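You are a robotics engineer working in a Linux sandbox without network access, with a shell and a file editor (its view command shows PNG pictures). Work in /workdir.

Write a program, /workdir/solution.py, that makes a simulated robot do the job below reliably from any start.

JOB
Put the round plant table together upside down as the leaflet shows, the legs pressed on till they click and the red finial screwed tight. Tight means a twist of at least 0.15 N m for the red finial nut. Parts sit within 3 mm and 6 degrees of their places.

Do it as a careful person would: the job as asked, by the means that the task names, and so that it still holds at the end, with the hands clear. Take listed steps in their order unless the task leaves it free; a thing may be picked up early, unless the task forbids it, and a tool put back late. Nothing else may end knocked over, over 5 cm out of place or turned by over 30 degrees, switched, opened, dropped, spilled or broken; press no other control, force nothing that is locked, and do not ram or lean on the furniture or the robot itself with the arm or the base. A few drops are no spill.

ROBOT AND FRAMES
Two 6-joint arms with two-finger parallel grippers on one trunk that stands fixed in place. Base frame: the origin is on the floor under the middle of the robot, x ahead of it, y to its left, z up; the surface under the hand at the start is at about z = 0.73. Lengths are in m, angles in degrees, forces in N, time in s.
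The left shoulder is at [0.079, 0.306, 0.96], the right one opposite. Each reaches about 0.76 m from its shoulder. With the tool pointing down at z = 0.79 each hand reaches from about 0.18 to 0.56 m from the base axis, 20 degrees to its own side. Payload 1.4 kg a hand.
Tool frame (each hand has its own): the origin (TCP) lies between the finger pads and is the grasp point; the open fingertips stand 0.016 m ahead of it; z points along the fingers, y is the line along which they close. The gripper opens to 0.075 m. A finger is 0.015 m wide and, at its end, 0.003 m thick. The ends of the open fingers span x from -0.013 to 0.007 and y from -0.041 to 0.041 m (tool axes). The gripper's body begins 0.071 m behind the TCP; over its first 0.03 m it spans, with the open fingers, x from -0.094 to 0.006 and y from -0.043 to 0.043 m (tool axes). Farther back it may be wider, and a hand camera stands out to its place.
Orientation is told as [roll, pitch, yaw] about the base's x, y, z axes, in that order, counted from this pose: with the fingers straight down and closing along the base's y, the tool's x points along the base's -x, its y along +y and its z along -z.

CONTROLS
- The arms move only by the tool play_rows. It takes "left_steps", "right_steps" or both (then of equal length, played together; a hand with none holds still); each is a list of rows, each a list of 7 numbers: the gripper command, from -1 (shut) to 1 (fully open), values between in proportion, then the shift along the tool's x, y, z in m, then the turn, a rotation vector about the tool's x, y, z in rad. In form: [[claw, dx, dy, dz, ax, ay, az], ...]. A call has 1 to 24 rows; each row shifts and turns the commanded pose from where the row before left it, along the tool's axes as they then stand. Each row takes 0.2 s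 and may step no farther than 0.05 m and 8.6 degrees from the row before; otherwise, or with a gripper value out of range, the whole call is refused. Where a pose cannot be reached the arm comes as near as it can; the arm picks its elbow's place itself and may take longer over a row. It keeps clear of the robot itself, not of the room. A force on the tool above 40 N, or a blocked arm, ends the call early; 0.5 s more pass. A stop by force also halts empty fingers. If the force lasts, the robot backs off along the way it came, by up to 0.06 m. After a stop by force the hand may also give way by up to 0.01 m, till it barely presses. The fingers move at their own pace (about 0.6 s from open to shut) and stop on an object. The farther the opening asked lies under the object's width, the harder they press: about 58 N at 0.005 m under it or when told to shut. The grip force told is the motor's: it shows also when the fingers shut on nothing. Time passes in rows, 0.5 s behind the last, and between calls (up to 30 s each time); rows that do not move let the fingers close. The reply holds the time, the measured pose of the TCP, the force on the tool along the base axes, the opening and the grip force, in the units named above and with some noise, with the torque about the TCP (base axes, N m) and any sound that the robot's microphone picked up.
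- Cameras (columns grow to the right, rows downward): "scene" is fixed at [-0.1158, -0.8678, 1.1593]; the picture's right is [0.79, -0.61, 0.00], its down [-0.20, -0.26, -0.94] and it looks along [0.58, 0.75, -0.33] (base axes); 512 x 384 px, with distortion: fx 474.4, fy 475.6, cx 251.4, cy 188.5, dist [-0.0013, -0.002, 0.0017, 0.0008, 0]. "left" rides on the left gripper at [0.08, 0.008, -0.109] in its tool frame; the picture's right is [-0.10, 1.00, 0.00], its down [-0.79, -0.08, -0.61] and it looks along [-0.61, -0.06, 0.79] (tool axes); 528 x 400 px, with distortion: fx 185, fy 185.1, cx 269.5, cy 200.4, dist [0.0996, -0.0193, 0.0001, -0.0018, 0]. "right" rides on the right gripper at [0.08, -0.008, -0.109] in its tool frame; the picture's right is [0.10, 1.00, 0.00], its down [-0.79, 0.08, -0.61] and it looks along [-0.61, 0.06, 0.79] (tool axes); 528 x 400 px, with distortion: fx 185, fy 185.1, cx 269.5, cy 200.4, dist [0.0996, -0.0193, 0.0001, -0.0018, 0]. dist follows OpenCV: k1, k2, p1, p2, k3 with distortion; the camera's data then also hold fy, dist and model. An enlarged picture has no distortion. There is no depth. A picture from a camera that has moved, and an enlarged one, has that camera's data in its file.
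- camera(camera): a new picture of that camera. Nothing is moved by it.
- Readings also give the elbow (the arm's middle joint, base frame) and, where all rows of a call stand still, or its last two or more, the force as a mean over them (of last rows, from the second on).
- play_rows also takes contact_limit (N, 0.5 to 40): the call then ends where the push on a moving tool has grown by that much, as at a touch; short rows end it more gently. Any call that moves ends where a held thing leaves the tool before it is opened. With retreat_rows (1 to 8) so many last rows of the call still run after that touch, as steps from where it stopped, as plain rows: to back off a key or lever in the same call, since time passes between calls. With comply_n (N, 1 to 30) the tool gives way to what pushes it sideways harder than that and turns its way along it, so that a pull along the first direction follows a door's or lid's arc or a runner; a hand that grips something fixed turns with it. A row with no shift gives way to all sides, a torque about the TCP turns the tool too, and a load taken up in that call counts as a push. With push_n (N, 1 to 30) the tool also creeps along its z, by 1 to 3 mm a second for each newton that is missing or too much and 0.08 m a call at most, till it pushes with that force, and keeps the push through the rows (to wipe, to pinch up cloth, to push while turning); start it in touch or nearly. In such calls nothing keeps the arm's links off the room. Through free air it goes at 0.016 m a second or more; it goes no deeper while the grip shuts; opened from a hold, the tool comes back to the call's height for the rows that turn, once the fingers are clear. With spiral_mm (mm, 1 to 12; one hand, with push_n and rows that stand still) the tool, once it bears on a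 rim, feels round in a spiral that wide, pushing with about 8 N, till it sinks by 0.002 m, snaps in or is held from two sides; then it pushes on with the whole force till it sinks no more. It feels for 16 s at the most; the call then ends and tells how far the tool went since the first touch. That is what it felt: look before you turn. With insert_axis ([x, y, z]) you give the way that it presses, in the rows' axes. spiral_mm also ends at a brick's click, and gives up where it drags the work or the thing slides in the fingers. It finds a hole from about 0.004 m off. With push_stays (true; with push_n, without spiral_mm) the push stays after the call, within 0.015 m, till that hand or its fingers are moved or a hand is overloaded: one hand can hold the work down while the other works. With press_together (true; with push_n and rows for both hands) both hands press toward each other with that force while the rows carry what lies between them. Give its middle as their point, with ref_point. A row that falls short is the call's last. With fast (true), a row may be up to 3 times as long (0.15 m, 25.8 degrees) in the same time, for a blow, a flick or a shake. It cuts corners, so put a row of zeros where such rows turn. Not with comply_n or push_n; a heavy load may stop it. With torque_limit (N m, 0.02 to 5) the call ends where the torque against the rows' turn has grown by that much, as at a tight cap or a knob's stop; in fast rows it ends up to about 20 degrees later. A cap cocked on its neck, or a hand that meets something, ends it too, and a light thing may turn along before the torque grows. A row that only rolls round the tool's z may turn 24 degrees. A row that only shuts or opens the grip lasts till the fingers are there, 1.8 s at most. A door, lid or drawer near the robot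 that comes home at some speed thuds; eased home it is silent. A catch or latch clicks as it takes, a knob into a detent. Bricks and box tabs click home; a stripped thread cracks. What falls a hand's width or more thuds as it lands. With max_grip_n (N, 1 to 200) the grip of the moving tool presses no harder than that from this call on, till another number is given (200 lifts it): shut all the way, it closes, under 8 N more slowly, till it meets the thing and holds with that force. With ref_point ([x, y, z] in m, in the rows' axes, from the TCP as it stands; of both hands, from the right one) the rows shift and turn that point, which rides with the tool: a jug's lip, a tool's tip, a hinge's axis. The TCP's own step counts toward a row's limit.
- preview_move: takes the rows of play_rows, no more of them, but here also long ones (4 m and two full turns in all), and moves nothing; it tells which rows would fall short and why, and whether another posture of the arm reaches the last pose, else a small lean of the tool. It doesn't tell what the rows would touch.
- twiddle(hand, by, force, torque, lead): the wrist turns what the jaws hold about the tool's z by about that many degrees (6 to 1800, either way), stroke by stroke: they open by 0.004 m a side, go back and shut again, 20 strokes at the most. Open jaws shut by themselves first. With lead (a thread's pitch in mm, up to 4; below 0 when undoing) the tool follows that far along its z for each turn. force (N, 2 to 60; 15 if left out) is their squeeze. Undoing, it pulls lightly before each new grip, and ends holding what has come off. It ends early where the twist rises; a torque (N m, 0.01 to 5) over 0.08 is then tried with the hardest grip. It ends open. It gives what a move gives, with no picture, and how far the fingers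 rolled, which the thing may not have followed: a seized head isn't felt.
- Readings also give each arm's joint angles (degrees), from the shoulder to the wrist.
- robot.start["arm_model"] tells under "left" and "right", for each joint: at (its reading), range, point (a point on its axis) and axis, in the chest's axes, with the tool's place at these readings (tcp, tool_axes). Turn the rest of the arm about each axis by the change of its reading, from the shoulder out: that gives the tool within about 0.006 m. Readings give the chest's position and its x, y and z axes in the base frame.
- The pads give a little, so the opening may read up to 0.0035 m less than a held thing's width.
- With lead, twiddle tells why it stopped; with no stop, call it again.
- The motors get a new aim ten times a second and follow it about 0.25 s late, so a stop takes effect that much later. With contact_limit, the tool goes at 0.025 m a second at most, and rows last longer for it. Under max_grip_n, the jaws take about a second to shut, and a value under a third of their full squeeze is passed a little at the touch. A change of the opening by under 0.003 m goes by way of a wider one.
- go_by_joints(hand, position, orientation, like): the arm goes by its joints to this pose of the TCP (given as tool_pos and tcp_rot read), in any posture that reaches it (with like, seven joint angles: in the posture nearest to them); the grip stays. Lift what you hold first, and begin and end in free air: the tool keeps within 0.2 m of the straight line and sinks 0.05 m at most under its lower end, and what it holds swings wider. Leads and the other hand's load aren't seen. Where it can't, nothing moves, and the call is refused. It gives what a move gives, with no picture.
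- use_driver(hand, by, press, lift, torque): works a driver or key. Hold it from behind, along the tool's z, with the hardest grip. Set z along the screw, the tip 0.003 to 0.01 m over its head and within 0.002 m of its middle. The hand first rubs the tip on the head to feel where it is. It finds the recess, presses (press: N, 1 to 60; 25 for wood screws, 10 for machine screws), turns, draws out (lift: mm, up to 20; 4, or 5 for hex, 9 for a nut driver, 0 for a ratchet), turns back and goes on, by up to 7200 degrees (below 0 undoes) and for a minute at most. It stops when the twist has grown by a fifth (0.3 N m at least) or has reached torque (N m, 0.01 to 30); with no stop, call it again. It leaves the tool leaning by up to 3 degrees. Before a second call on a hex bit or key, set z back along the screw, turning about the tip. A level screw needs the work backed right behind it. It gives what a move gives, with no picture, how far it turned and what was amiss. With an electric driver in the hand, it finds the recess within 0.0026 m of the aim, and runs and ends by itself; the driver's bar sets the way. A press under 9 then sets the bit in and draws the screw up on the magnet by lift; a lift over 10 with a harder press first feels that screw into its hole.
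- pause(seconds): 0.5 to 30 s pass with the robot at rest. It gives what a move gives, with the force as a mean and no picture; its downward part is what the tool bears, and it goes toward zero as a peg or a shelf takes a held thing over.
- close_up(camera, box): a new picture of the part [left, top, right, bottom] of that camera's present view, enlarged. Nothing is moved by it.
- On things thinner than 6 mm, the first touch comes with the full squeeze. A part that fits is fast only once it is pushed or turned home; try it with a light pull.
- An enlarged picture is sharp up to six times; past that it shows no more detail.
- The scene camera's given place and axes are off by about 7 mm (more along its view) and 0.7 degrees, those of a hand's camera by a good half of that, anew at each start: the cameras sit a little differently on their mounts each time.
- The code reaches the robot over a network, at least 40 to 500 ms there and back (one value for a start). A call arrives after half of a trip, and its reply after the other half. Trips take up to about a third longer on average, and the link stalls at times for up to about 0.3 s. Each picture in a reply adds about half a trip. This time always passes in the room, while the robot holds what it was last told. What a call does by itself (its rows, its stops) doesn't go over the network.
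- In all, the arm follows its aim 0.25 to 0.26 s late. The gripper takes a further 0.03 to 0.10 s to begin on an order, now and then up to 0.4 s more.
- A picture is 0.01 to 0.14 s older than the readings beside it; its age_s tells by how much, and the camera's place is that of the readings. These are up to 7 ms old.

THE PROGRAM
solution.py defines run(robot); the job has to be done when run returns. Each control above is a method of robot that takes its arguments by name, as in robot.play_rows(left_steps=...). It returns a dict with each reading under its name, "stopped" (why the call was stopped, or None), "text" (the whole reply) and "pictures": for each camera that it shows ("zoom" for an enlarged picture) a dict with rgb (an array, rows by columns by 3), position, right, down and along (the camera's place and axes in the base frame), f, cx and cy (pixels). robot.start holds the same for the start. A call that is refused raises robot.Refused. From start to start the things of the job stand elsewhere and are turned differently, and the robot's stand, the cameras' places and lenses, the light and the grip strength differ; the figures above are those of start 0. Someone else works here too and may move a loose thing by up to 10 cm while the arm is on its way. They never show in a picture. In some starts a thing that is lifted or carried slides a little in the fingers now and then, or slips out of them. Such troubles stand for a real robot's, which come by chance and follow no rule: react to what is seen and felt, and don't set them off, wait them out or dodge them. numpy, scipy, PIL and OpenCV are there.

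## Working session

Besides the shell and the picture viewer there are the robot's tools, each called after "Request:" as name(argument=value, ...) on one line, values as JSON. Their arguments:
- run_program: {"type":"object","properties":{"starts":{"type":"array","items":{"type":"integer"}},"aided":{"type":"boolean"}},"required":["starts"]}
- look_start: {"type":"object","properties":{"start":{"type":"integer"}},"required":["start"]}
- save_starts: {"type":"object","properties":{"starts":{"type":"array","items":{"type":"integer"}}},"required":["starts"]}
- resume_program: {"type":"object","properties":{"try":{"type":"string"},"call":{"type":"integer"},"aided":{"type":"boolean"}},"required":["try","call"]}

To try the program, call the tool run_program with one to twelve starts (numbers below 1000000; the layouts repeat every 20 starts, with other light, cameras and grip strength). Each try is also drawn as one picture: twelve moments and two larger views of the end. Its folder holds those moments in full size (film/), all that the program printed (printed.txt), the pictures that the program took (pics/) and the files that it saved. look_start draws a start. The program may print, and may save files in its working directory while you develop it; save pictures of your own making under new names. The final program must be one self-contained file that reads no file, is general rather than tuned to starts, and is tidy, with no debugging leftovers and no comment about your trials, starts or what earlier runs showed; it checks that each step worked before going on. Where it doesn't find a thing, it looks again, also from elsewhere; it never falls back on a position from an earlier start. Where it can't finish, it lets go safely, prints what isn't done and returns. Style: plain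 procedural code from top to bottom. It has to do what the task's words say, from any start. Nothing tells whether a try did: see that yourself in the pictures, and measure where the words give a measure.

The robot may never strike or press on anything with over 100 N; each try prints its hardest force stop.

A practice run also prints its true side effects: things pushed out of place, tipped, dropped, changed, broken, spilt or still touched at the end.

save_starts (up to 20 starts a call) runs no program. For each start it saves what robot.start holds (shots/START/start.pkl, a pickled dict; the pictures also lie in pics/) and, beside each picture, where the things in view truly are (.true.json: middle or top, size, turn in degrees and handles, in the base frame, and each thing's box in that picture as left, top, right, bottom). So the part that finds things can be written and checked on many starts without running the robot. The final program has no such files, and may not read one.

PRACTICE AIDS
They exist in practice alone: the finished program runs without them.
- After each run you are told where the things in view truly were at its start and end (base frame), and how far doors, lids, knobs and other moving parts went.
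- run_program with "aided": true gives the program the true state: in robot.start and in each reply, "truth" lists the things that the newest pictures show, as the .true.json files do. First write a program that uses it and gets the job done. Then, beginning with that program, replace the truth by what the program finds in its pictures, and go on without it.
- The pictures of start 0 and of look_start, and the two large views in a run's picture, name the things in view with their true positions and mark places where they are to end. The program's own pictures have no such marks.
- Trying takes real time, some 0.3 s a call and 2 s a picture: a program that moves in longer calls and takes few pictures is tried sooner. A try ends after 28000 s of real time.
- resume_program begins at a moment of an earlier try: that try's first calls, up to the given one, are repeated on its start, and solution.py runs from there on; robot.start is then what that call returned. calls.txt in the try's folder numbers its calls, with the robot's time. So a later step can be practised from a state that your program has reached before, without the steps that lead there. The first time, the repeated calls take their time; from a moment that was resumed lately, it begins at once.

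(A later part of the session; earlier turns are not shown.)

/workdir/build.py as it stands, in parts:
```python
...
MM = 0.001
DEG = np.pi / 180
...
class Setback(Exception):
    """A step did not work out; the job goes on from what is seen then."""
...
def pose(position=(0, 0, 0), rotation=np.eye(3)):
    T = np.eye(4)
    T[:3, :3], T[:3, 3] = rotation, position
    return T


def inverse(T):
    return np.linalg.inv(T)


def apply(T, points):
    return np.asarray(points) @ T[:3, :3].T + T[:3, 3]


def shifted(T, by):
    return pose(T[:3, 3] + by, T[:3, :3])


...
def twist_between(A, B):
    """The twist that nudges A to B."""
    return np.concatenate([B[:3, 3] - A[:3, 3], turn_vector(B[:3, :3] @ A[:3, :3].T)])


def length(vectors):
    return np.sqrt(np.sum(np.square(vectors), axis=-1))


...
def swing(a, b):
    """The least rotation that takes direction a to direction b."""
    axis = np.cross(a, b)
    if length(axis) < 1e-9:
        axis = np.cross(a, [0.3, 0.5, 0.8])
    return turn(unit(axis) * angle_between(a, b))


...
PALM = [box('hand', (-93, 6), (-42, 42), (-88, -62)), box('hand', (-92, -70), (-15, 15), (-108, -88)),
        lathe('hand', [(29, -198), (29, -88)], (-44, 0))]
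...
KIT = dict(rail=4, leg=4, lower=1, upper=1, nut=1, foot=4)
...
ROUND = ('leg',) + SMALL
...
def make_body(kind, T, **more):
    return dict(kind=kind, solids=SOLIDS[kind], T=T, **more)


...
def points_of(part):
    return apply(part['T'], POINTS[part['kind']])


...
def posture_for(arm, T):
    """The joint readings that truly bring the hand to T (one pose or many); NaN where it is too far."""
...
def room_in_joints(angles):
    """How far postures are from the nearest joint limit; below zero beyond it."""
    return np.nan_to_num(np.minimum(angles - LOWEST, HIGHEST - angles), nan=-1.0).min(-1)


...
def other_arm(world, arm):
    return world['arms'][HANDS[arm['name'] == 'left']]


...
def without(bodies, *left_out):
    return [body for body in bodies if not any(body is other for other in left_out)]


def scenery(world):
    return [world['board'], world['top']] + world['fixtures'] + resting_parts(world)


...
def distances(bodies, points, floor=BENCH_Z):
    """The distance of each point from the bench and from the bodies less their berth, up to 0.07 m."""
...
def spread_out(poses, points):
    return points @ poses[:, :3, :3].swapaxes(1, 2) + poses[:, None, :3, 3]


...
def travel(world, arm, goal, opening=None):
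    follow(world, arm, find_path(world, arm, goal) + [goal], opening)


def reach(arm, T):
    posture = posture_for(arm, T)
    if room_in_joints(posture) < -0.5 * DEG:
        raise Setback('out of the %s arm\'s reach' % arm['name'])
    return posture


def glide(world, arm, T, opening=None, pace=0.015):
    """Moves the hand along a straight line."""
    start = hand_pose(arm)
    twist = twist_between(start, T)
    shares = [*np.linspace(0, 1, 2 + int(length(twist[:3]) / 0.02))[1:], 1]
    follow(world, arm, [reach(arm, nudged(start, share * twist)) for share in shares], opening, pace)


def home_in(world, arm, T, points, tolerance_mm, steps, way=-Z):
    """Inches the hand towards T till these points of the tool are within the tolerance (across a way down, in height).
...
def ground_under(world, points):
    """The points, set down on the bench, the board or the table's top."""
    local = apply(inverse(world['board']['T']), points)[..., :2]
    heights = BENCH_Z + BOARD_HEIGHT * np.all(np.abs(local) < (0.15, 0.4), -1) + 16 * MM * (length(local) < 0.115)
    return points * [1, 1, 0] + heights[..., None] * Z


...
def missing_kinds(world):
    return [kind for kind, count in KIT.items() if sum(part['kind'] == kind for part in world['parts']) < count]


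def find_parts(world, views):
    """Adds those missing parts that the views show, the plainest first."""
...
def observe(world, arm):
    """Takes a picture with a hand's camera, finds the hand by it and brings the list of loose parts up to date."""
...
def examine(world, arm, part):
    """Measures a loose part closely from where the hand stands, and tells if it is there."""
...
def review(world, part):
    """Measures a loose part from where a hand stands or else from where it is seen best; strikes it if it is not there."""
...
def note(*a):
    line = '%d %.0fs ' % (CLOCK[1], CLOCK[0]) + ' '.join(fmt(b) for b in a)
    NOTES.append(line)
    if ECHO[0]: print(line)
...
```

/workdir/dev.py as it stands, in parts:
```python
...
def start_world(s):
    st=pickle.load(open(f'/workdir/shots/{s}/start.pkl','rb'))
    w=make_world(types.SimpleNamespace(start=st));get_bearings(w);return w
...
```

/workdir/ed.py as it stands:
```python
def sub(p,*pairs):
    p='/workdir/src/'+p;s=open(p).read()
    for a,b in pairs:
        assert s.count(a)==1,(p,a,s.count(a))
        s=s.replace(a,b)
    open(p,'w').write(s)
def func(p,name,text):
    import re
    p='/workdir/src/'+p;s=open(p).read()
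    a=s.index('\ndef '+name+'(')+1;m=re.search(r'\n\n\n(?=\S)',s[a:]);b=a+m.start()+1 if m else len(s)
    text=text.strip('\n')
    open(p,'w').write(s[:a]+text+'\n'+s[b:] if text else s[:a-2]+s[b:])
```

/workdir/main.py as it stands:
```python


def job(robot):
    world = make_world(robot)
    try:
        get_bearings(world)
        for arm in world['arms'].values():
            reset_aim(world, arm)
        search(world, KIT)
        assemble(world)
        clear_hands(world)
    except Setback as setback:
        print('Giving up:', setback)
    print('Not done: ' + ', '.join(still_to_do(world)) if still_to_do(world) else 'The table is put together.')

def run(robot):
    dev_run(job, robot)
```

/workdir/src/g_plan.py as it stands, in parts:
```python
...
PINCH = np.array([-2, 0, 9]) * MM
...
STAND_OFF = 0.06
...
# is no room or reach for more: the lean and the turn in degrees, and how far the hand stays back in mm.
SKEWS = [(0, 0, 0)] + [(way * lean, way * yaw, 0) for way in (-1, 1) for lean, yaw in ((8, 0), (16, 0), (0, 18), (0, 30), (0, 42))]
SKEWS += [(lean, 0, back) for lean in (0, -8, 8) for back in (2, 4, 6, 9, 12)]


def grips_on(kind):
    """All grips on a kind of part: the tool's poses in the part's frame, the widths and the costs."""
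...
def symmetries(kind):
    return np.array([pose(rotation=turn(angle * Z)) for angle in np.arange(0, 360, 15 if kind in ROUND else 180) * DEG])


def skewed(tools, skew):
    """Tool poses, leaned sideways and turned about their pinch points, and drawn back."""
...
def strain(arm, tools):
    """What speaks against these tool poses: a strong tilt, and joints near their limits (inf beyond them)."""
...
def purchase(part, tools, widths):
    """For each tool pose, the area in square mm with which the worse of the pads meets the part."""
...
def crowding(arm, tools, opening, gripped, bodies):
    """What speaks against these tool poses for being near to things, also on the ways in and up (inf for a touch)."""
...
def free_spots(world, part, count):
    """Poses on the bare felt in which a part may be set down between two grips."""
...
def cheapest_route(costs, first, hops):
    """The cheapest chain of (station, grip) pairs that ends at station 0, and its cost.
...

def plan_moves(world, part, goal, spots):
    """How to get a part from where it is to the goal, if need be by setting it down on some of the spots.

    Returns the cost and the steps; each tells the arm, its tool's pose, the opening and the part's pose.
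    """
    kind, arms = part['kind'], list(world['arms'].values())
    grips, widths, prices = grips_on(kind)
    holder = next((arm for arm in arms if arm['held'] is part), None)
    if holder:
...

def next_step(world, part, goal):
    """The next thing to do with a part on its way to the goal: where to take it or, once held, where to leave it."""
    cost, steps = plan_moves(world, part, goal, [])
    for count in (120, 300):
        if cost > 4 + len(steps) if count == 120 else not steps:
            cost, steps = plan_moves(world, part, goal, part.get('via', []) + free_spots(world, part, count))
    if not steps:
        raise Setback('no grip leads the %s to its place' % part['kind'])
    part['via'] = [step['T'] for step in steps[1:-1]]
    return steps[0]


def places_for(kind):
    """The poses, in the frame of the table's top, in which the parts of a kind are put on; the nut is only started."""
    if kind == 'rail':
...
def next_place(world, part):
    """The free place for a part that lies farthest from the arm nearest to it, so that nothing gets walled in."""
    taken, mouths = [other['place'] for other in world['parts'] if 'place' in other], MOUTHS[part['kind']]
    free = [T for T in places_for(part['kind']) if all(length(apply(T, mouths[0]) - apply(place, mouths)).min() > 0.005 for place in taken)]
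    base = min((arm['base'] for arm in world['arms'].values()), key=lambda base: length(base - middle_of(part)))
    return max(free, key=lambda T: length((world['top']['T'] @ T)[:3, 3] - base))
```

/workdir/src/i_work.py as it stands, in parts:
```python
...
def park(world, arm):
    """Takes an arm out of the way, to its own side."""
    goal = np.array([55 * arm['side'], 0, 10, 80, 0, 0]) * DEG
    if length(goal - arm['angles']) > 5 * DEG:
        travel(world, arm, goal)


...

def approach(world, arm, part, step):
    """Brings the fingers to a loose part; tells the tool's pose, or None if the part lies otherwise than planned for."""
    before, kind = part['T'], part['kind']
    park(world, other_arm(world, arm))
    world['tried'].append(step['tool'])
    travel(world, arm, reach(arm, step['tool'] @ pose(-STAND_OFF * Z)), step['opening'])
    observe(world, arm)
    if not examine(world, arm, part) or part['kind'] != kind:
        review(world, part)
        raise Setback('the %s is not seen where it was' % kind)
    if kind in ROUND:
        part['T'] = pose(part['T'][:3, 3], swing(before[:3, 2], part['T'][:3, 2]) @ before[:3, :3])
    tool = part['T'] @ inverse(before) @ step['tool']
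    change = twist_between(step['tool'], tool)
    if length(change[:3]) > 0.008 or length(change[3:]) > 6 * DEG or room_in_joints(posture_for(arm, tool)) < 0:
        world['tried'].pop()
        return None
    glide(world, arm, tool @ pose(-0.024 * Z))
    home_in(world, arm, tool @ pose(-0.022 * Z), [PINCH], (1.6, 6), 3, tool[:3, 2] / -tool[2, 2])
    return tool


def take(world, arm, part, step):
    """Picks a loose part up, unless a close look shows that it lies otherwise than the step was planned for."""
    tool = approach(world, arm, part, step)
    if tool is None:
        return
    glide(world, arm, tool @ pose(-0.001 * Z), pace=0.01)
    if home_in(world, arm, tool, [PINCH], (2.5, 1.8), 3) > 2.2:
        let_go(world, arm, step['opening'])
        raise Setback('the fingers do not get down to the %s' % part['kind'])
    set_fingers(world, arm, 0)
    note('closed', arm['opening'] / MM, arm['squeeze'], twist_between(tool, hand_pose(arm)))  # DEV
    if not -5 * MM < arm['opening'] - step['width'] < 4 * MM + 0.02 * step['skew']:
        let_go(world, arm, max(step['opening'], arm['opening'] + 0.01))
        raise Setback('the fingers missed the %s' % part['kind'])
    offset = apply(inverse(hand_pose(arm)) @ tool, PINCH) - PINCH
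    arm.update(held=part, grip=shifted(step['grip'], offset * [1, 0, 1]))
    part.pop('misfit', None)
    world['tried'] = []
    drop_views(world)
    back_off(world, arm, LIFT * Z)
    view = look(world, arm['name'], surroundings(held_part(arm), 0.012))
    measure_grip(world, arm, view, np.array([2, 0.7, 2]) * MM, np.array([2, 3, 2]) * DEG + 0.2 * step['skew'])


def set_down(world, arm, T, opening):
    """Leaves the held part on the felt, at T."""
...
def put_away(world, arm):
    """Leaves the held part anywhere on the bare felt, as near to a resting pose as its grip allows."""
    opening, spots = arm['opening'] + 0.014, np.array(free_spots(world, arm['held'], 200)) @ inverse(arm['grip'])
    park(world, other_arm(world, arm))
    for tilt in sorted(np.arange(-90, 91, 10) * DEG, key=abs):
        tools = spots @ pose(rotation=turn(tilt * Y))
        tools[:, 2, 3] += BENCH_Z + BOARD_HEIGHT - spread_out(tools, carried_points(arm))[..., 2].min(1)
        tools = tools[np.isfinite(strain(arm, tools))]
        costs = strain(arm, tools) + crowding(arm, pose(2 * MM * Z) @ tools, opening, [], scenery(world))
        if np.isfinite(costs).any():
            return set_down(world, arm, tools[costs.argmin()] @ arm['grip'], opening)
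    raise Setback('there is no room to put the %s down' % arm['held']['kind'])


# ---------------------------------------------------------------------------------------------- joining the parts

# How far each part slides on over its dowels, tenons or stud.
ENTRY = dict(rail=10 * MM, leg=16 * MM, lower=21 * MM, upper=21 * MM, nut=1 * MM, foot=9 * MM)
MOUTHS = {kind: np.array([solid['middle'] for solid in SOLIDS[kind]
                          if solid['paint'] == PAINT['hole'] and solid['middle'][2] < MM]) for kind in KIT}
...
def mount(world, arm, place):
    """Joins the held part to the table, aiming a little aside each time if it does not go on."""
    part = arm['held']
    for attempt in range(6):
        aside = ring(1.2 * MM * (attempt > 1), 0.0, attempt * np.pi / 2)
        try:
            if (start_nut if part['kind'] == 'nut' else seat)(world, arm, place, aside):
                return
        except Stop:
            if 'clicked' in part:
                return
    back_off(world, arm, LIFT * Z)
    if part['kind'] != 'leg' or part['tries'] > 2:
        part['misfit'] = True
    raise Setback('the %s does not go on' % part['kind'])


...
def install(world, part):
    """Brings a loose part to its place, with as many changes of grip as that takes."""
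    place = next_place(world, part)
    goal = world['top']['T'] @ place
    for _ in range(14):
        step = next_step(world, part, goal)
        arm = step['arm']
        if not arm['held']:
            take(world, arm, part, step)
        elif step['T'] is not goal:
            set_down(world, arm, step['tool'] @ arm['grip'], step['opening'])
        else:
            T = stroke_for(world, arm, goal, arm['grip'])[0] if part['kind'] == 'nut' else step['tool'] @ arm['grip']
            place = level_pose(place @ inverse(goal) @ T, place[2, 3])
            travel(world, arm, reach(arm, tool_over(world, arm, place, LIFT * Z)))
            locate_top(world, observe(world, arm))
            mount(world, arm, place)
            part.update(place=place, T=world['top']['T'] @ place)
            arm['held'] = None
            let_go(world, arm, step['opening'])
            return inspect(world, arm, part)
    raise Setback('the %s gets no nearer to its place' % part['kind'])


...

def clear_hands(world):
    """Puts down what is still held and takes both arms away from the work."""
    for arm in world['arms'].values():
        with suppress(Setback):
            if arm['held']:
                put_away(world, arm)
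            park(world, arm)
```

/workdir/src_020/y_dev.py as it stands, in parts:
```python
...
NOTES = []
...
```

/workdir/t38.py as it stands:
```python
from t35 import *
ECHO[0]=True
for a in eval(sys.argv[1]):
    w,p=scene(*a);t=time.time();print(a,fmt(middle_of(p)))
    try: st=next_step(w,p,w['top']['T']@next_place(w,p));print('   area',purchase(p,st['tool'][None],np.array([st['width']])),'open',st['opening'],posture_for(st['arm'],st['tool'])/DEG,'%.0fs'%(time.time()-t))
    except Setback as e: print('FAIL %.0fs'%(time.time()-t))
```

View /workdir/v/m.png

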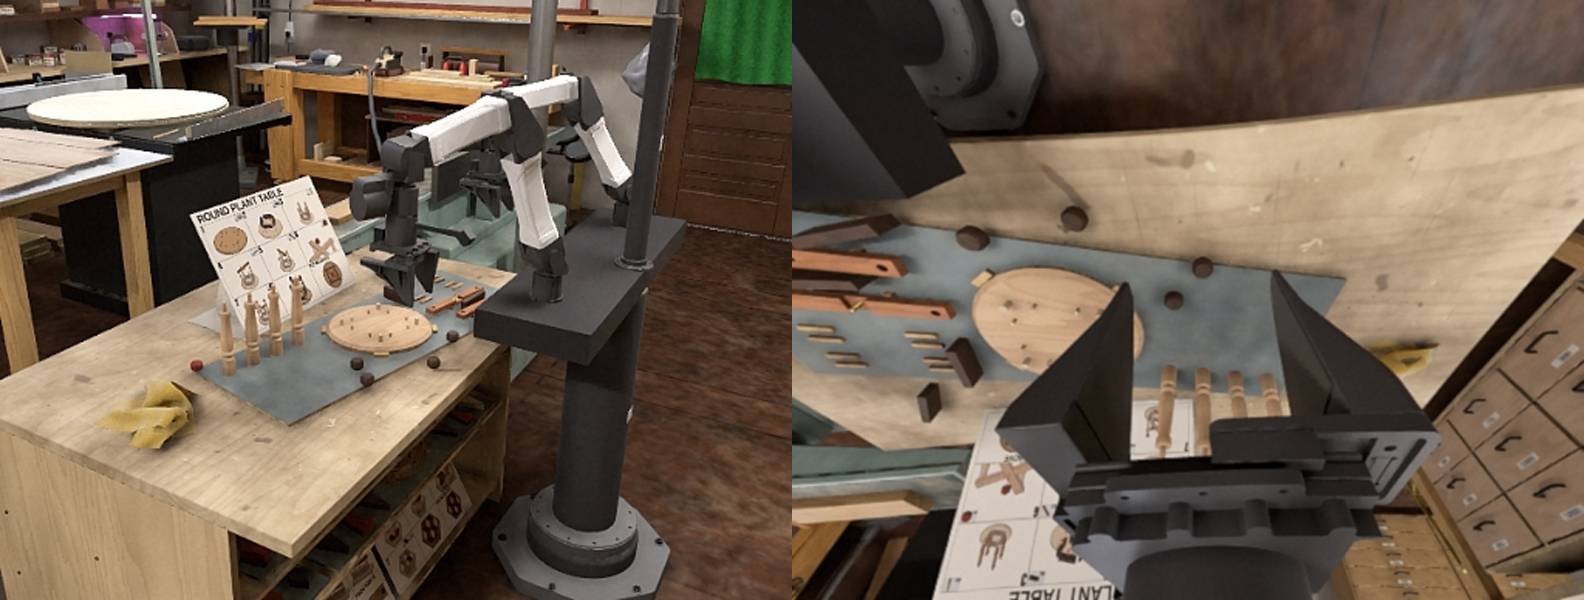

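```bash
cd /workdir; export OMP_NUM_THREADS=1; cat > /tmp/e.py <<'E'
import sys;sys.path.insert(0,'/workdir')
from ed import *
sub('g_plan.py',("""SKEWS = [(0, 0, 0)] + [(way * lean, way * yaw, 0) for way in (-1, 1) for lean, yaw in ((8, 0), (16, 0), (0, 18), (0, 30), (0, 42))]
SKEWS += [(lean, 0, back) for lean in (0, -8, 8) for back in (2, 4, 6, 9, 12)]
""","""SKEWS = np.array(list(itertools.product((0, -8, 8, -16, 16), (0, -18, 18, -30, 30, -42, 42), (0, 2, 4, 7, 10))))
SKEW_COSTS = np.array([1 / 12, 1 / 25, 1 / 10])
"""))
func('g_plan.py','plan_moves','''
def skews_for(kind, greatest_cost):
    usable = (np.abs(SKEWS) @ SKEW_COSTS <= greatest_cost * (kind != 'leg')) & ((SKEWS[:, 1] == 0) | (kind not in ROUND))
    return list(SKEWS[usable])


def rough_costs(world, arm, part, tools, widths, bodies):
    """A quick rating of many tool poses at a part; bodies are given only where it is first taken."""
    tips = np.array([(6.5, 0, 15.5), (-6.2, 0, 15.5), (-92, 0, -52), (104, 0, -119)]) * MM
    above = spread_out(tools, tips)[..., 2].min(1) > ground_under(world, points_of(part))[:, 2].min() + 1.5 * MM
    costs = np.full(len(tools), np.inf)
    costs[above] = strain(arm, tools[above])
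    for failed in world['tried']:
        costs += 0.8 * (length(spread_out(tools, tips) - apply(failed, tips)).max(1) < 0.05)
    if bodies:
        left = np.flatnonzero(np.isfinite(costs))
        aside, ends = (widths[left, None, None] / 2 + 6 * MM) * tools[left, None, :3, 1], spread_out(tools[left], tips[:2])
        corners = np.concatenate([ends - aside, ends + aside, spread_out(tools[left], PALM[0]['corners'])], 1)
        costs[left[distances(bodies, corners).min(1) < MM]] = np.inf
        left = np.isfinite(costs)
        costs[left] += np.interp(purchase(part, tools[left], widths[left]), (4, 15, 50), (2.5, 1, 0), np.inf)
    return costs


def plan_moves(world, part, goal, spots, skews):
    """How to get a part from where it is to the goal, if need be by setting it down on some of the spots.

    Returns the cost and the steps; each tells the arm, its tool's pose, the opening and the part's pose.
    """
    kind, arms = part['kind'], list(world['arms'].values())
    grips, widths, prices = grips_on(kind)
    holder = next((arm for arm in arms if arm['held'] is part), None)
    if holder:
        grips[0], widths[0], prices[0] = inverse(holder['grip']), holder['opening'] + 2 * MM, 0
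    variants, bodies = symmetries(kind) @ grips[:, None], without(scenery(world), part)
    stations = [(T, SKEWS[0]) for T in [goal] + spots] + [(part['T'], skew) for skew in skews if not holder]
    count = 1 + len(spots)

    def rate(station, arm, chosen):
        T, skew = stations[station]
        tools = skewed((T @ variants[chosen]).reshape(-1, 4, 4), skew)
        costs = rough_costs(world, arm, dict(part, T=T), tools, widths[chosen].repeat(variants.shape[1]), bodies * int(station >= count))
        costs = 1 + costs * (1 if station else 2) + np.abs(skew) @ SKEW_COSTS
        return tools, costs.reshape(-1, variants.shape[1]) + prices[chosen, None]

    costs = np.array([np.concatenate([rate(station, arm, slice(None))[1].min(1) for arm in arms])
                      for station in range(len(stations))], np.float32)
    if holder and 'misfit' in part:
        costs[0, ::len(grips)] = np.inf
    unchecked, steps = np.ones(costs.shape, np.float32), {}
    for attempt in range(1500):
        guessed = costs + unchecked * (0.05 + 0.005 * attempt)
        if holder:
            first = np.where(np.arange(costs.shape[1]) == len(grips) * (holder is arms[1]), 0, np.inf)
        else:
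            first = guessed[count:].min(0)
        route, total = cheapest_route(guessed[:count], first, 4 if spots else 1)
        if not holder:
            route.insert(0, (count + guessed[count:, route[0][1]].argmin(), route[0][1]))
        doubtful = [pair for pair in (route[0], route[-1], *route) if unchecked[pair]]
        if np.isinf(total):
            break
        if not doubtful:
            note('plan', kind, total, attempt, [(steps[p]['arm']['name'], int(np.arccos(-steps[p]['tool'][2, 2]) / DEG), *map(int, stations[p[0]][1][:3 * (p[0] > count)]), float(costs[p])) for p in route])  # DEV
            return total, [steps[pair] for pair in route]
        station, column = doubtful[0]
        arm, grip = arms[column // len(grips)], column % len(grips)
        (T, skew), (tools, (found,)) = stations[station], rate(station, arm, [grip])
        usable, plain = np.isfinite(found), found.copy()
        for spare, price in ((12, 0), (7, 0.6)):
            opening = widths[grip] + (spare + np.abs(skew) @ (0.3, 0.7, 0)) * MM
            found[usable] = plain[usable] + price + crowding(arm, tools[usable], opening, [dict(part, T=T)], bodies)
            if np.isfinite(found.min()):
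                break
        costs[station, column], unchecked[station, column] = found.min(), 0
        steps[station, column] = dict(arm=arm, tool=tools[found.argmin()], opening=opening, width=widths[grip], T=T,
                                      grip=shifted(inverse(variants[grip, found.argmin()]), skew[2] * MM * Z),
                                      skew=length(skew[:2]) * DEG)
    return np.inf, []
''')
func('g_plan.py','next_step','''
def next_step(world, part, goal):
    """The next thing to do with a part on its way to the goal: where to take it or, once held, where to leave it."""
    best = (np.inf, [])
    for count, skew_cost, bearable in ((0, 1.7, 3), (120, 2.5, 7), (300, 5, 0)):
        spots = part.get('via', []) + free_spots(world, part, count) if count else []
        best = min(best, plan_moves(world, part, goal, spots, skews_for(part['kind'], skew_cost)), key=lambda plan: plan[0])
        if best[0] < len(best[1]) + bearable:
            break
    if not best[1]:
        raise Setback('no grip leads the %s to its place' % part['kind'])
    part['via'] = [step['T'] for step in best[1][1:-1]]
    return best[1][0]
''')
func('i_work.py','approach','''
def approach(world, arm, part, step):
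    """Brings the fingers just short of a loose part; tells the tool's pose, or None if it lies otherwise than planned."""
    before, kind = part['T'], part['kind']
    park(world, other_arm(world, arm))
    world['tried'].append(step['tool'])
    travel(world, arm, reach(arm, step['tool'] @ pose(-STAND_OFF * Z)), step['opening'])
    observe(world, arm)
    if not examine(world, arm, part) or part['kind'] != kind:
        review(world, part)
        raise Setback('the %s is not seen where it was' % kind)
    if kind in ROUND:
        part['T'] = pose(part['T'][:3, 3], swing(before[:3, 2], part['T'][:3, 2]) @ before[:3, :3])
    tool = part['T'] @ inverse(before) @ step['tool']
    change = twist_between(step['tool'], tool)
    if length(change[:3]) > 0.008 or length(change[3:]) > 6 * DEG or room_in_joints(posture_for(arm, tool)) < 0:
        world['tried'].pop()
        return None
    x, y, z = apply(inverse(tool), points_of(part)).T
    short = 0.02 - z[(np.abs(x + 0.005) < 0.012) & (np.abs(y) > 0.4 * step['width'])].min(initial=-0.002)
    glide(world, arm, tool @ pose(-(short + 0.002) * Z))
    home_in(world, arm, tool @ pose(-short * Z), [PINCH], (1.6, 6), 3, tool[:3, 2] / -tool[2, 2])
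    return tool
''')
sub('i_work.py',("""    glide(world, arm, tool @ pose(-0.001 * Z), pace=0.01)
    if home_in(world, arm, tool, [PINCH], (2.5, 1.8), 3) > 2.2:
""","""    # Where the pads have little purchase, the fingers go on till they rest on what is in their way.
    scant = purchase(part, tool[None], np.array([step['width']]))[0] < 45
    deep = tool @ pose(1.5 * MM * Z * (scant and room_in_joints(posture_for(arm, tool @ pose(2 * MM * Z))) > 0))
    glide(world, arm, deep @ pose(-MM * Z), pace=0.01)
    if home_in(world, arm, deep, [PINCH], (2.5, 1.8), 3) > 2.2:
"""))
E
python3 /tmp/e.py; python3 t38.py "(3,'rail',(.576,-.425)),(19,'rail',(.576,-.34)),(3,'lower',(0,0)),(5,'rail',(.68,-.33)),(5,'foot',(.67,.02))" & python3 t27.py all 1.5; wait
```

```text
(3, 'rail', (0.576, -0.425)) (574.6 -424.6 736.5)
0 0s plan rail 9.33 175 [[right 15 0 0 2 3.12] [right 74 1.93] [right 37 1.91] [right 52 2.37]]
   area [76.5] open 0.037 [ -1.38  74.89 -49.33  65.67 -15.61 -84.55] 10s
(19, 'rail', (0.576, -0.34)) (576.5 -339.8 736.5)
0 0s plan rail 8.73 190 [[right 29 0 0 7 3.06] [right 60 1.4] [right 37 1.91] [right 52 2.37]]
   area [13.5] open 0.041999999999999996 [  8.62  77.06 -49.36  65.43 -28.02 -78.79] 10s
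(3, 'lower', (0, 0)) (205.2 -261.2 738.5)
0 0s plan lower 5.81 136 [[right 15 16 0 2 4.62] [right 0 1.19]]
0 0s plan lower 5.58 133 [[right 15 16 0 4 4.57] [right 0 1.01]]
   area [20.25] open 0.0358 [ 14.51  20.38  57.97  28.46   4.48 -70.37] 12s
(5, 'rail', (0.68, -0.33)) (687.0 -330.5 736.5)
0 0s plan rail 7.59 40 [[right 45 0 -42 2 3.44] [right 45 1.42] [right 52 1.31] [right 37 1.41]]
   area [85.5] open 0.07139999999999999 [ -7.46  72.86 -40.8   21.55  29.05 -31.18] 6s
(5, 'foot', (0.67, 0.02)) (673.2 19.3 739.8)
0 0s plan foot 6.94 77 [[left 45 -8 0 4 2.86] [left 45 1.41] [right 30 1.28] [right 30 1.39]]
   area [56.25] open 0.0424 [-26.22  82.5  -55.61  21.88   3.1  -12.41] 10s
296 bad 25 very 15 median 0.42 time 0.6
13:10:61 rail e0.6 tilt 0/0 dyaw -0 share 0.00 col 0.00 spill 0.00 seen 0.01 holes 0.0 REJ
13:10:65 rail e1.7 tilt 0/0 dyaw -1 share 0.00 col 0.00 spill 0.00 seen 0.01 holes 0.0 REJ
13:10:69 rail e1.5 tilt 0/0 dyaw -1 share 0.00 col 0.00 spill 0.00 seen 0.01 holes 0.0 REJ
13:10:73 rail e5.0 tilt 0/0 dyaw -0 share 0.00 col 0.00 spill 0.00 seen 0.01 holes 0.0 REJ
17:21:209 FALSE part, accepted=True lower share 0.80 col 0.76 spill 0.00
17:22:321 nut e2.6 tilt 2/30 dyaw 0 share 0.90 col 0.96 spill 0.00 seen 0.91 holes 0.0 
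17:28:39 rail e5.1 tilt 1/0 dyaw 1 share 0.92 col 0.77 spill 0.00 seen 1.00 holes 0.0 
17:28:42 rail e40.8 tilt 0/8 dyaw 11 share 0.92 col 0.72 spill 0.02 seen 1.00 holes 0.0 
18:41:19 FALSE part, accepted=True upper share 0.72 col 0.87 spill 0.00
18:41:22 FALSE part, accepted=True lower share 0.91 col 0.91 spill 0.00
18:41:27 FALSE part, accepted=True upper share 0.63 col 0.89 spill 0.00
18:49:11 upper e5.2 tilt 7/6 dyaw -0 share 0.90 col 0.98 spill 0.00 seen 1.00 holes 3.0 
18:54:9 FALSE part, accepted=True lower share 0.91 col 0.89 spill 0.00
18:59:16 foot e7.0 tilt 1/0 dyaw 0 share 0.85 col 0.86 spill 0.00 seen 1.00 holes 0.0 
20:19:252 FALSE part, accepted=True rail share 0.92 col 0.91 spill 0.00
20:19:278 rail e45.0 tilt 90/107 dyaw 21 share 0.57 col 0.29 spill 0.13 seen 0.66 holes 0.0 REJ
20:19:279 rail e7.9 tilt 90/107 dyaw 0 share 0.68 col 0.59 spill 0.00 seen 1.00 holes 0.0 
```

```bash
cd /workdir; export OMP_NUM_THREADS=1; cat > /tmp/e.py <<'E'
import sys;sys.path.insert(0,'/workdir')
from ed import *
sub('i_work.py',("    part.pop('misfit', None)\n",""),
("np.array([2, 3, 2]) * DEG + 0.2 * step['skew'])\n","np.array([2, 3, 2]) * DEG + 0.2 * step['skew'])\n    part['ill held'] = purchase(part | dict(T=arm['grip']), np.eye(4)[None], np.array([step['width']]))[0] < 25\n    note('grip purchase', purchase(part | dict(T=arm['grip']), np.eye(4)[None], np.array([step['width']]))[0], scant)  # DEV\n".replace("part | dict(T=arm['grip'])","dict(part, T=arm['grip'])")),
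("""    if part['kind'] != 'leg' or part['tries'] > 2:
        part['misfit'] = True
""","    part['ill held'] = part['kind'] != 'leg' or part['tries'] > 2\n"),
("""        step = next_step(world, part, goal)
        arm = step['arm']
""","""        step = next_step(world, part, goal)
        if not step:
            empty_hands(world)
            raise Setback('no grip leads the %s to its place' % part['kind'])
        arm = step['arm']
"""),
("""    raise Setback('there is no room to put the %s down' % arm['held']['kind'])
""","""    raise Setback('there is no room to put the %s down' % arm['held']['kind'])


def empty_hands(world):
    for arm in world['arms'].values():
        if arm['held']:
            put_away(world, arm)
"""))
func('i_work.py','clear_hands','''
def clear_hands(world):
    """Puts down what is still held and takes both arms away from the work."""
    with suppress(Setback):
        empty_hands(world)
    for arm in world['arms'].values():
        with suppress(Setback):
            park(world, arm)
''')
sub('g_plan.py',("'misfit' in part","part['ill held']"),("""    if not best[1]:
        raise Setback('no grip leads the %s to its place' % part['kind'])
""",""),("    return best[1][0]\n","    return best[1][0] if best[1] else None\n"),
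("The next thing to do with a part on its way to the goal: where to take it or, once held, where to leave it.","The next thing to do with a part on its way to the goal, if any: where to take it or, once held, to leave it."))
E
python3 /tmp/e.py; ./mk.sh main.py; cat src/y_dev.py | sed -n 1,56p; python3 - <<'E'
import sys;sys.path.insert(0,'/workdir')
from dev import *
w=start_world(3);find_parts(w,w['views']);print(missing_kinds(w))
p=[p for p in w['parts'] if p['kind']=='rail'][0];st=next_step(w,p,w['top']['T']@next_place(w,p));print(NOTES[-1])
tool=st['tool'];x, y, z = apply(inverse(tool), points_of(p)).T
print(0.02 - z[(np.abs(x + 0.005) < 0.012) & (np.abs(y) > 0.4 * st['width'])].min(initial=-0.002),purchase(dict(p, T=st['grip']), np.eye(4)[None], np.array([st['width']])))
for k in KIT:
    G,Wd,_=grips_on(k);b=make_body(k,np.eye(4));up=G[:,2,2]<-.6;print(k,np.percentile(purchase(b,pose(Z)@G[up],Wd[up]) if 0 else purchase(dict(b,T=pose(Z)),pose(Z)@G[up],Wd[up]),(0,10,50)))
E
```

```text
# DEVBLOCK
import pickle, time, traceback
NOTES = []
CLOCK = [0.0, 0]
ECHO = [False]
def fmt(a):
    if isinstance(a, np.ndarray):
        if a.shape == (6,): return '[%.1f %.1f %.1f|%.2f %.2f %.2f]' % (*(a[:3] / MM), *(a[3:] / DEG))
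        if a.shape == (3,): return '(%.1f %.1f %.1f)' % tuple(a / MM)
        if a.shape == (4, 4): return '<%.1f %.1f %.1f yaw %.1f tilt %.1f>' % (*(a[:3, 3] / MM), np.arctan2(a[1, 0], a[0, 0]) / DEG, np.arccos(np.clip(a[2, 2], -1, 1)) / DEG)
        return np.array2string(a, precision=3, suppress_small=True)
    if isinstance(a, (float, np.floating)): return '%.3g' % a
    if isinstance(a, (list, tuple)): return '[' + ' '.join(fmt(b) for b in a) + ']'
    return str(a)
def note(*a):
    line = '%d %.0fs ' % (CLOCK[1], CLOCK[0]) + ' '.join(fmt(b) for b in a)
    NOTES.append(line)
    if ECHO[0]: print(line)
class Recorder:
    def __init__(self, robot):
        self.robot, self.start, self.Refused, self.log = robot, robot.start, robot.Refused, []
    def __getattr__(self, name):
        def call(**k):
            t = time.time()
            try:
                r = getattr(self.robot, name)(**k)
            except self.Refused as e:
                self.log.append((name, k, str(e), 0)); note('REFUSED', name, e); raise
            self.log.append((name, k, r, time.time() - t))
            CLOCK[0] = r.get('clock', CLOCK[0]); CLOCK[1] = len(self.log)
            extra = [l for l in r['text'].split('\n') if not l.startswith(('clock', 'left_', 'right_', 'chest', 'taken', 'left joints', 'right joints')) and 'times; it has' not in l]
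            if extra or r['stopped']: note('TEXT', name, r['stopped'], extra)
            return r
        return call
def dev_run(job, robot):
    rec = Recorder(robot); t = time.time(); c = time.process_time()
    try:
        job(rec)
    except Exception:
        print(traceback.format_exc()[-900:])
    print('calls', len(rec.log), 'pics', sum(n in ('camera', 'close_up') for n, *_ in rec.log), 'real %.0f cpu %.0f' % (time.time() - t, time.process_time() - c))
    open('notes.txt', 'w').write('\n'.join(NOTES) + '\n')
    pickle.dump(KEPT, open('kept.pkl', 'wb'))
    slim = lambda r: r if isinstance(r, str) else dict(r, pictures={c: {k: v for k, v in p.items() if k != 'rgb'} for c, p in r['pictures'].items()})
    pickle.dump((rec.start, [(n, k, slim(r), t) for n, k, r, t in rec.log]), open('log.pkl', 'wb'))
KEPT = []
def keep(world, tag, view, **more):
    v = dict(view, rgb=cv2.imencode('.png', view['rgb'].astype(np.uint8))[1]); v.pop('maps', None)
    KEPT.append(dict(tag=tag, call=CLOCK[1], view=v, scenery=[dict(b) for b in scenery(world)], gains=dict(world['gains']), **more))
def checkpoint(world):
    pickle.dump(dict(world, robot=None, lenses={k: dict(v, rgb=None) for k, v in world['lenses'].items()}, views=[]), open('world_%d.pkl' % CLOCK[1], 'wb'))
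def restore(robot, path):
    world = pickle.load(open(path, 'rb')); world['robot'] = robot
    return world
[]
0 0s plan rail 2 2 [[right 0 1] [right 0 1]]
0.023000000000000003 [148.5]
rail [139.5 144.  148.5]
leg [69.75 72.22 79.88]
lower [ 81.    87.75 102.38]
upper [ 81.    87.75 102.38]
nut [45.   53.77 81.  ]
foot [15.75 37.58 83.25]
```

Request:
run_program(starts=[63,65,69,73,75,76,77,79,61,62,74,68], aided=true)

```text
start 63: the program ran to its end; ended at 1378 s after 658 calls; force stops 0; side effects: none; picture: runs/021_start63/film.png
truly, at the start (base frame, m): walnut apron rail middle [0.579, -0.245, 0.745], turned -90.0 degrees; walnut bun foot middle [0.564, 0.217, 0.744], turned 25.0 degrees; walnut apron rail middle [0.529, -0.516, 0.736], turned 16.0 degrees; walnut bun foot middle [0.536, 0.161, 0.749], turned 0.0 degrees; walnut apron rail middle [0.576, -0.425, 0.736], turned -93.0 degrees; walnut bun foot middle [0.313, 0.076, 0.749], turned 53.0 degrees; walnut apron rail middle [0.363, -0.247, 0.754], turned 10.0 degrees; walnut bun foot middle [0.443, 0.203, 0.749], turned -171.0 degrees; stretcher with the stud middle [0.206, -0.263, 0.739], turned 88.0 degrees; stretcher with the middle hole middle [0.353, -0.396, 0.746], turned -124.0 degrees; turned table leg middle [0.49, 0.265, 0.817], turned -90.0 degrees; turned table leg middle [0.49, 0.203, 0.817], turned -90.0 degrees; turned table leg middle [0.49, 0.141, 0.817], turned -90.0 degrees; turned table leg middle [0.49, 0.079, 0.817], turned -90.0 degrees; red finial nut middle [0.352, 0.368, 0.739], turned 99.0 degrees; round plant table top middle [0.405, -0.09, 0.755], turned -90.0 degrees
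truly, at the end (base frame, m): walnut apron rail middle [0.403, -0.15, 0.77], turned 1.0 degrees; walnut bun foot middle [0.34, -0.031, 0.912], turned -35.0 degrees; walnut apron rail middle [0.4, -0.03, 0.77], turned 1.0 degrees; walnut bun foot middle [0.461, -0.029, 0.912], turned -74.0 degrees; walnut apron rail middle [0.342, -0.092, 0.77], turned 91.0 degrees; walnut bun foot middle [0.462, -0.149, 0.912], turned -82.0 degrees; walnut apron rail middle [0.461, -0.089, 0.77], turned 91.0 degrees; walnut bun foot middle [0.343, -0.151, 0.912], turned -171.0 degrees; stretcher with the stud middle [0.401, -0.09, 0.9], turned -134.0 degrees; stretcher with the middle hole middle [0.401, -0.09, 0.896], turned 136.0 degrees; turned table leg middle [0.463, -0.149, 0.833], turned 118.0 degrees; turned table leg middle [0.343, -0.151, 0.833], turned 136.0 degrees; turned table leg middle [0.46, -0.029, 0.833], turned -74.0 degrees; turned table leg middle [0.34, -0.031, 0.833], turned 46.0 degrees; red finial nut middle [0.401, -0.09, 0.911], turned -41.0 degrees; yellow cloth middle [0.56, 0.429, 0.746], its own corners [[0.547, 0.525, 0.731], [0.475, 0.428, 0.731], [0.547, 0.339, 0.738], [0.656, 0.505, 0.732]], 30% lying open
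Setback: the fingers do not get down to the nut
Setback: the foot does not go on
The table is put together.
calls 658 pics 161 real 3185 cpu 189

start 65: the simulator could not run this start; take another

start 69: the program ran to its end; ended at 1026 s after 491 calls; force stops 0; side effects: none; picture: runs/021_start69/film.png
truly, at the start (base frame, m): walnut apron rail middle [0.458, 0.103, 0.754], turned 137.0 degrees; walnut bun foot middle [0.316, 0.555, 0.749], turned -14.0 degrees; walnut apron rail middle [0.546, 0.155, 0.754], turned -89.0 degrees; walnut bun foot middle [0.578, 0.513, 0.74], turned -109.0 degrees; walnut apron rail middle [0.266, 0.095, 0.754], turned -95.0 degrees; walnut bun foot middle [0.433, 0.617, 0.749], turned -31.0 degrees; walnut apron rail middle [0.429, -0.039, 0.754], turned -84.0 degrees; walnut bun foot middle [0.28, 0.627, 0.749], turned 4.0 degrees; stretcher with the stud middle [0.219, 0.154, 0.739], turned -90.0 degrees; stretcher with the middle hole middle [0.567, -0.008, 0.746], turned -29.0 degrees; turned table leg middle [0.49, 0.715, 0.817], turned -90.0 degrees; turned table leg middle [0.49, 0.653, 0.817], turned -90.0 degrees; turned table leg middle [0.49, 0.591, 0.817], turned -90.0 degrees; turned table leg middle [0.49, 0.529, 0.817], turned -90.0 degrees; red finial nut middle [0.216, 0.58, 0.739], turned -140.0 degrees; round plant table top middle [0.405, 0.36, 0.755], turned -90.0 degrees
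truly, at the end (base frame, m): walnut apron rail middle [0.406, 0.42, 0.77], turned 180.0 degrees; walnut bun foot middle [0.466, 0.42, 0.912], turned -149.0 degrees; walnut apron rail middle [0.405, 0.3, 0.77], turned 0.0 degrees; walnut bun foot middle [0.344, 0.3, 0.912], turned -109.0 degrees; walnut apron rail middle [0.465, 0.36, 0.77], turned -90.0 degrees; walnut bun foot middle [0.345, 0.42, 0.912], turned -31.0 degrees; walnut apron rail middle [0.345, 0.361, 0.77], turned 90.0 degrees; walnut bun foot middle [0.465, 0.3, 0.912], turned -101.0 degrees; stretcher with the stud middle [0.405, 0.36, 0.9], turned 44.0 degrees; stretcher with the middle hole middle [0.405, 0.36, 0.896], turned -45.0 degrees; turned table leg middle [0.345, 0.3, 0.833], turned -90.0 degrees; turned table leg middle [0.345, 0.42, 0.833], turned -91.0 degrees; turned table leg middle [0.465, 0.3, 0.833], turned -90.0 degrees; turned table leg middle [0.465, 0.42, 0.833], turned 45.0 degrees; red finial nut middle [0.405, 0.36, 0.911], turned -46.0 degrees; round plant table top middle [0.405, 0.36, 0.755], turned -90.0 degrees
The table is put together.
calls 491 pics 119 real 2554 cpu 126

start 73: the program did not end by itself; ended at 21 s after 10 calls; force stops 0; side effects: none; picture: runs/021_start73/film.png
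truly, at the start (base frame, m): walnut apron rail middle [0.58, -0.214, 0.745], turned 81.0 degrees; walnut bun foot middle [0.548, 0.161, 0.749], turned -36.0 degrees; walnut apron rail middle [0.588, -0.427, 0.75], turned -19.0 degrees; walnut bun foot middle [0.572, 0.106, 0.74], turned 104.0 degrees; walnut apron rail middle [0.45, -0.295, 0.754], turned -90.0 degrees; walnut bun foot middle [0.275, 0.131, 0.749], turned 93.0 degrees; walnut apron rail middle [0.214, -0.343, 0.75], turned 27.0 degrees; walnut bun foot middle [0.412, -0.247, 0.749], turned -180.0 degrees; stretcher with the stud middle [0.39, -0.377, 0.753], turned -77.0 degrees; stretcher with the middle hole middle [0.315, -0.341, 0.753], turned -95.0 degrees; turned table leg middle [0.49, 0.265, 0.817], turned -90.0 degrees; turned table leg middle [0.49, 0.203, 0.817], turned -90.0 degrees; turned table leg middle [0.49, 0.141, 0.817], turned -90.0 degrees; turned table leg middle [0.49, 0.079, 0.817], turned -90.0 degrees; yellow cloth middle [0.56, 0.429, 0.746], its own corners [[0.547, 0.525, 0.731], [0.475, 0.428, 0.731], [0.547, 0.339, 0.738], [0.656, 0.505, 0.732]], 30% lying open
truly, at the end (base frame, m): walnut apron rail middle [0.58, -0.214, 0.745], turned 81.0 degrees; walnut bun foot middle [0.548, 0.161, 0.749], turned -36.0 degrees; walnut apron rail middle [0.588, -0.427, 0.75], turned -19.0 degrees; walnut bun foot middle [0.572, 0.106, 0.74], turned 104.0 degrees; walnut apron rail middle [0.45, -0.295, 0.754], turned -90.0 degrees; walnut bun foot middle [0.275, 0.131, 0.749], turned 93.0 degrees; walnut apron rail middle [0.214, -0.343, 0.75], turned 27.0 degrees; walnut bun foot middle [0.412, -0.247, 0.749], turned -180.0 degrees; stretcher with the stud middle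 [0.39, -0.377, 0.753], turned -77.0 degrees; stretcher with the middle hole middle [0.315, -0.341, 0.753], turned -95.0 degrees; turned table leg middle [0.49, 0.265, 0.817], turned -90.0 degrees; turned table leg middle [0.49, 0.203, 0.817], turned -90.0 degrees; turned table leg middle [0.49, 0.141, 0.817], turned -90.0 degrees; turned table leg middle [0.49, 0.079, 0.817], turned -90.0 degrees; round plant table top middle [0.405, -0.09, 0.755], turned -90.0 degrees; plant table parts board middle [0.405, -0.09, 0.74], turned -90.0 degrees

start 75: the program did not end by itself; ended at 18 s after 11 calls; force stops 0; side effects: none; picture: runs/021_start75/film.png
truly, at the start (base frame, m): walnut apron rail middle [0.551, -0.262, 0.754], turned 85.0 degrees; walnut bun foot middle [0.422, 0.337, 0.74], turned -131.0 degrees; walnut apron rail middle [0.576, -0.379, 0.751], turned -169.0 degrees; walnut bun foot middle [0.606, 0.18, 0.74], turned -134.0 degrees; walnut apron rail middle [0.267, -0.344, 0.754], turned -81.0 degrees; walnut bun foot middle [0.351, 0.339, 0.74], turned 25.0 degrees; walnut apron rail middle [0.59, -0.477, 0.736], turned 91.0 degrees; walnut bun foot middle [0.279, 0.205, 0.749], turned -103.0 degrees; stretcher with the stud middle [0.386, -0.359, 0.754], turned -103.0 degrees; stretcher with the middle hole middle [0.305, -0.355, 0.753], turned -90.0 degrees; turned table leg middle [0.49, 0.265, 0.817], turned -90.0 degrees; turned table leg middle [0.49, 0.203, 0.817], turned -90.0 degrees; turned table leg middle [0.49, 0.141, 0.817], turned -90.0 degrees; turned table leg middle [0.49, 0.079, 0.817], turned -90.0 degrees; red finial nut middle [0.566, 0.232, 0.743], turned -18.0 degrees; round plant table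 top middle [0.405, -0.09, 0.755], turned -90.0 degrees
truly, at the end (base frame, m): walnut apron rail middle [0.551, -0.262, 0.754], turned 85.0 degrees; walnut bun foot middle [0.422, 0.337, 0.74], turned -131.0 degrees; walnut apron rail middle [0.576, -0.379, 0.751], turned -169.0 degrees; walnut bun foot middle [0.606, 0.18, 0.74], turned -134.0 degrees; walnut apron rail middle [0.267, -0.344, 0.754], turned -81.0 degrees; walnut bun foot middle [0.351, 0.339, 0.74], turned 25.0 degrees; walnut apron rail middle [0.59, -0.477, 0.736], turned 91.0 degrees; walnut bun foot middle [0.279, 0.205, 0.749], turned -103.0 degrees; stretcher with the stud middle [0.386, -0.359, 0.754], turned -103.0 degrees; stretcher with the middle hole middle [0.305, -0.355, 0.753], turned -90.0 degrees; turned table leg middle [0.49, 0.265, 0.817], turned -90.0 degrees; turned table leg middle [0.49, 0.203, 0.817], turned -90.0 degrees; turned table leg middle [0.49, 0.141, 0.817], turned -90.0 degrees; turned table leg middle [0.49, 0.079, 0.817], turned -90.0 degrees; round plant table top middle [0.405, -0.09, 0.755], turned -90.0 degrees; plant table parts board middle [0.405, -0.09, 0.74], turned -90.0 degrees

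start 76: the simulator could not run this start; take another

start 77: the simulator could not run this start; take another

start 79: the simulator could not run this start; take another

start 61: the simulator could not run this start; take another

start 62: the simulator could not run this start; take another

start 74: the simulator could not run this start; take another

start 68: the simulator could not run this start; take another
```

```bash
cd /workdir; ls runs | grep 021; ls -la runs/021_start73 runs/021_start65 2>&1 | head -30; tail -5 runs/021_start73/printed.txt runs/021_start75/printed.txt; tail -3 runs/021_start73/calls.txt | cut -c1-200; df -h /workdir /tmp | cat; du -sh runs; free -m; ls runs | cut -c1-3 | uniq -c | tail -8
```

```text
021_start61
021_start62
021_start63
021_start65
021_start68
021_start69
021_start73
021_start74
021_start75
021_start76
021_start77
021_start79
runs/021_start65:
total 136
drwxr-xr-x  4 agent agent   4096 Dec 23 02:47 .
drwxr-xr-x 76 agent agent   4096 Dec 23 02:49 ..
drwxr-xr-x  2 agent agent   4096 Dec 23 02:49 .link
drwxr-xr-x  2 agent agent   4096 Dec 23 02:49 pics
-rw-r--r--  1 agent agent      0 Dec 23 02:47 printed.txt
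-rw-r--r--  1 agent agent 120715 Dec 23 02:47 solution.py

runs/021_start73:
total 1348
drwxr-xr-x  4 agent agent    4096 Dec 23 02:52 .
drwxr-xr-x 76 agent agent    4096 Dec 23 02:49 ..
-rw-r--r--  1 agent agent     182 Jan  1  1970 calls.txt
drwxr-xr-x  2 agent agent    4096 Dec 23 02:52 film
-rw-r--r--  1 agent agent 1234838 Jan  1  1970 film.png
drwxr-xr-x  2 agent agent    4096 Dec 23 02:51 pics
-rw-r--r--  1 agent agent       0 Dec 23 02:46 printed.txt
-rw-r--r--  1 agent agent  120715 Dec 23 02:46 solution.py
8 13.9 s close_up
9 20.3 s play_rows
10 20.6 s camera
Filesystem      Size  Used Avail Use% Mounted on
/dev/vda        252G  3.8G   78G   5% /
/dev/vda        252G  3.8G   78G   5% /
2.1G	runs
               total        used        free      shared  buff/cache   available
Mem:            3987         396        3604          13         221        3590
Swap:              0           0           0
      1 014
      1 015
      1 016
      8 017
     10 018
     10 019
      1 020
     12 021tail: option used in invalid context -- 5
```

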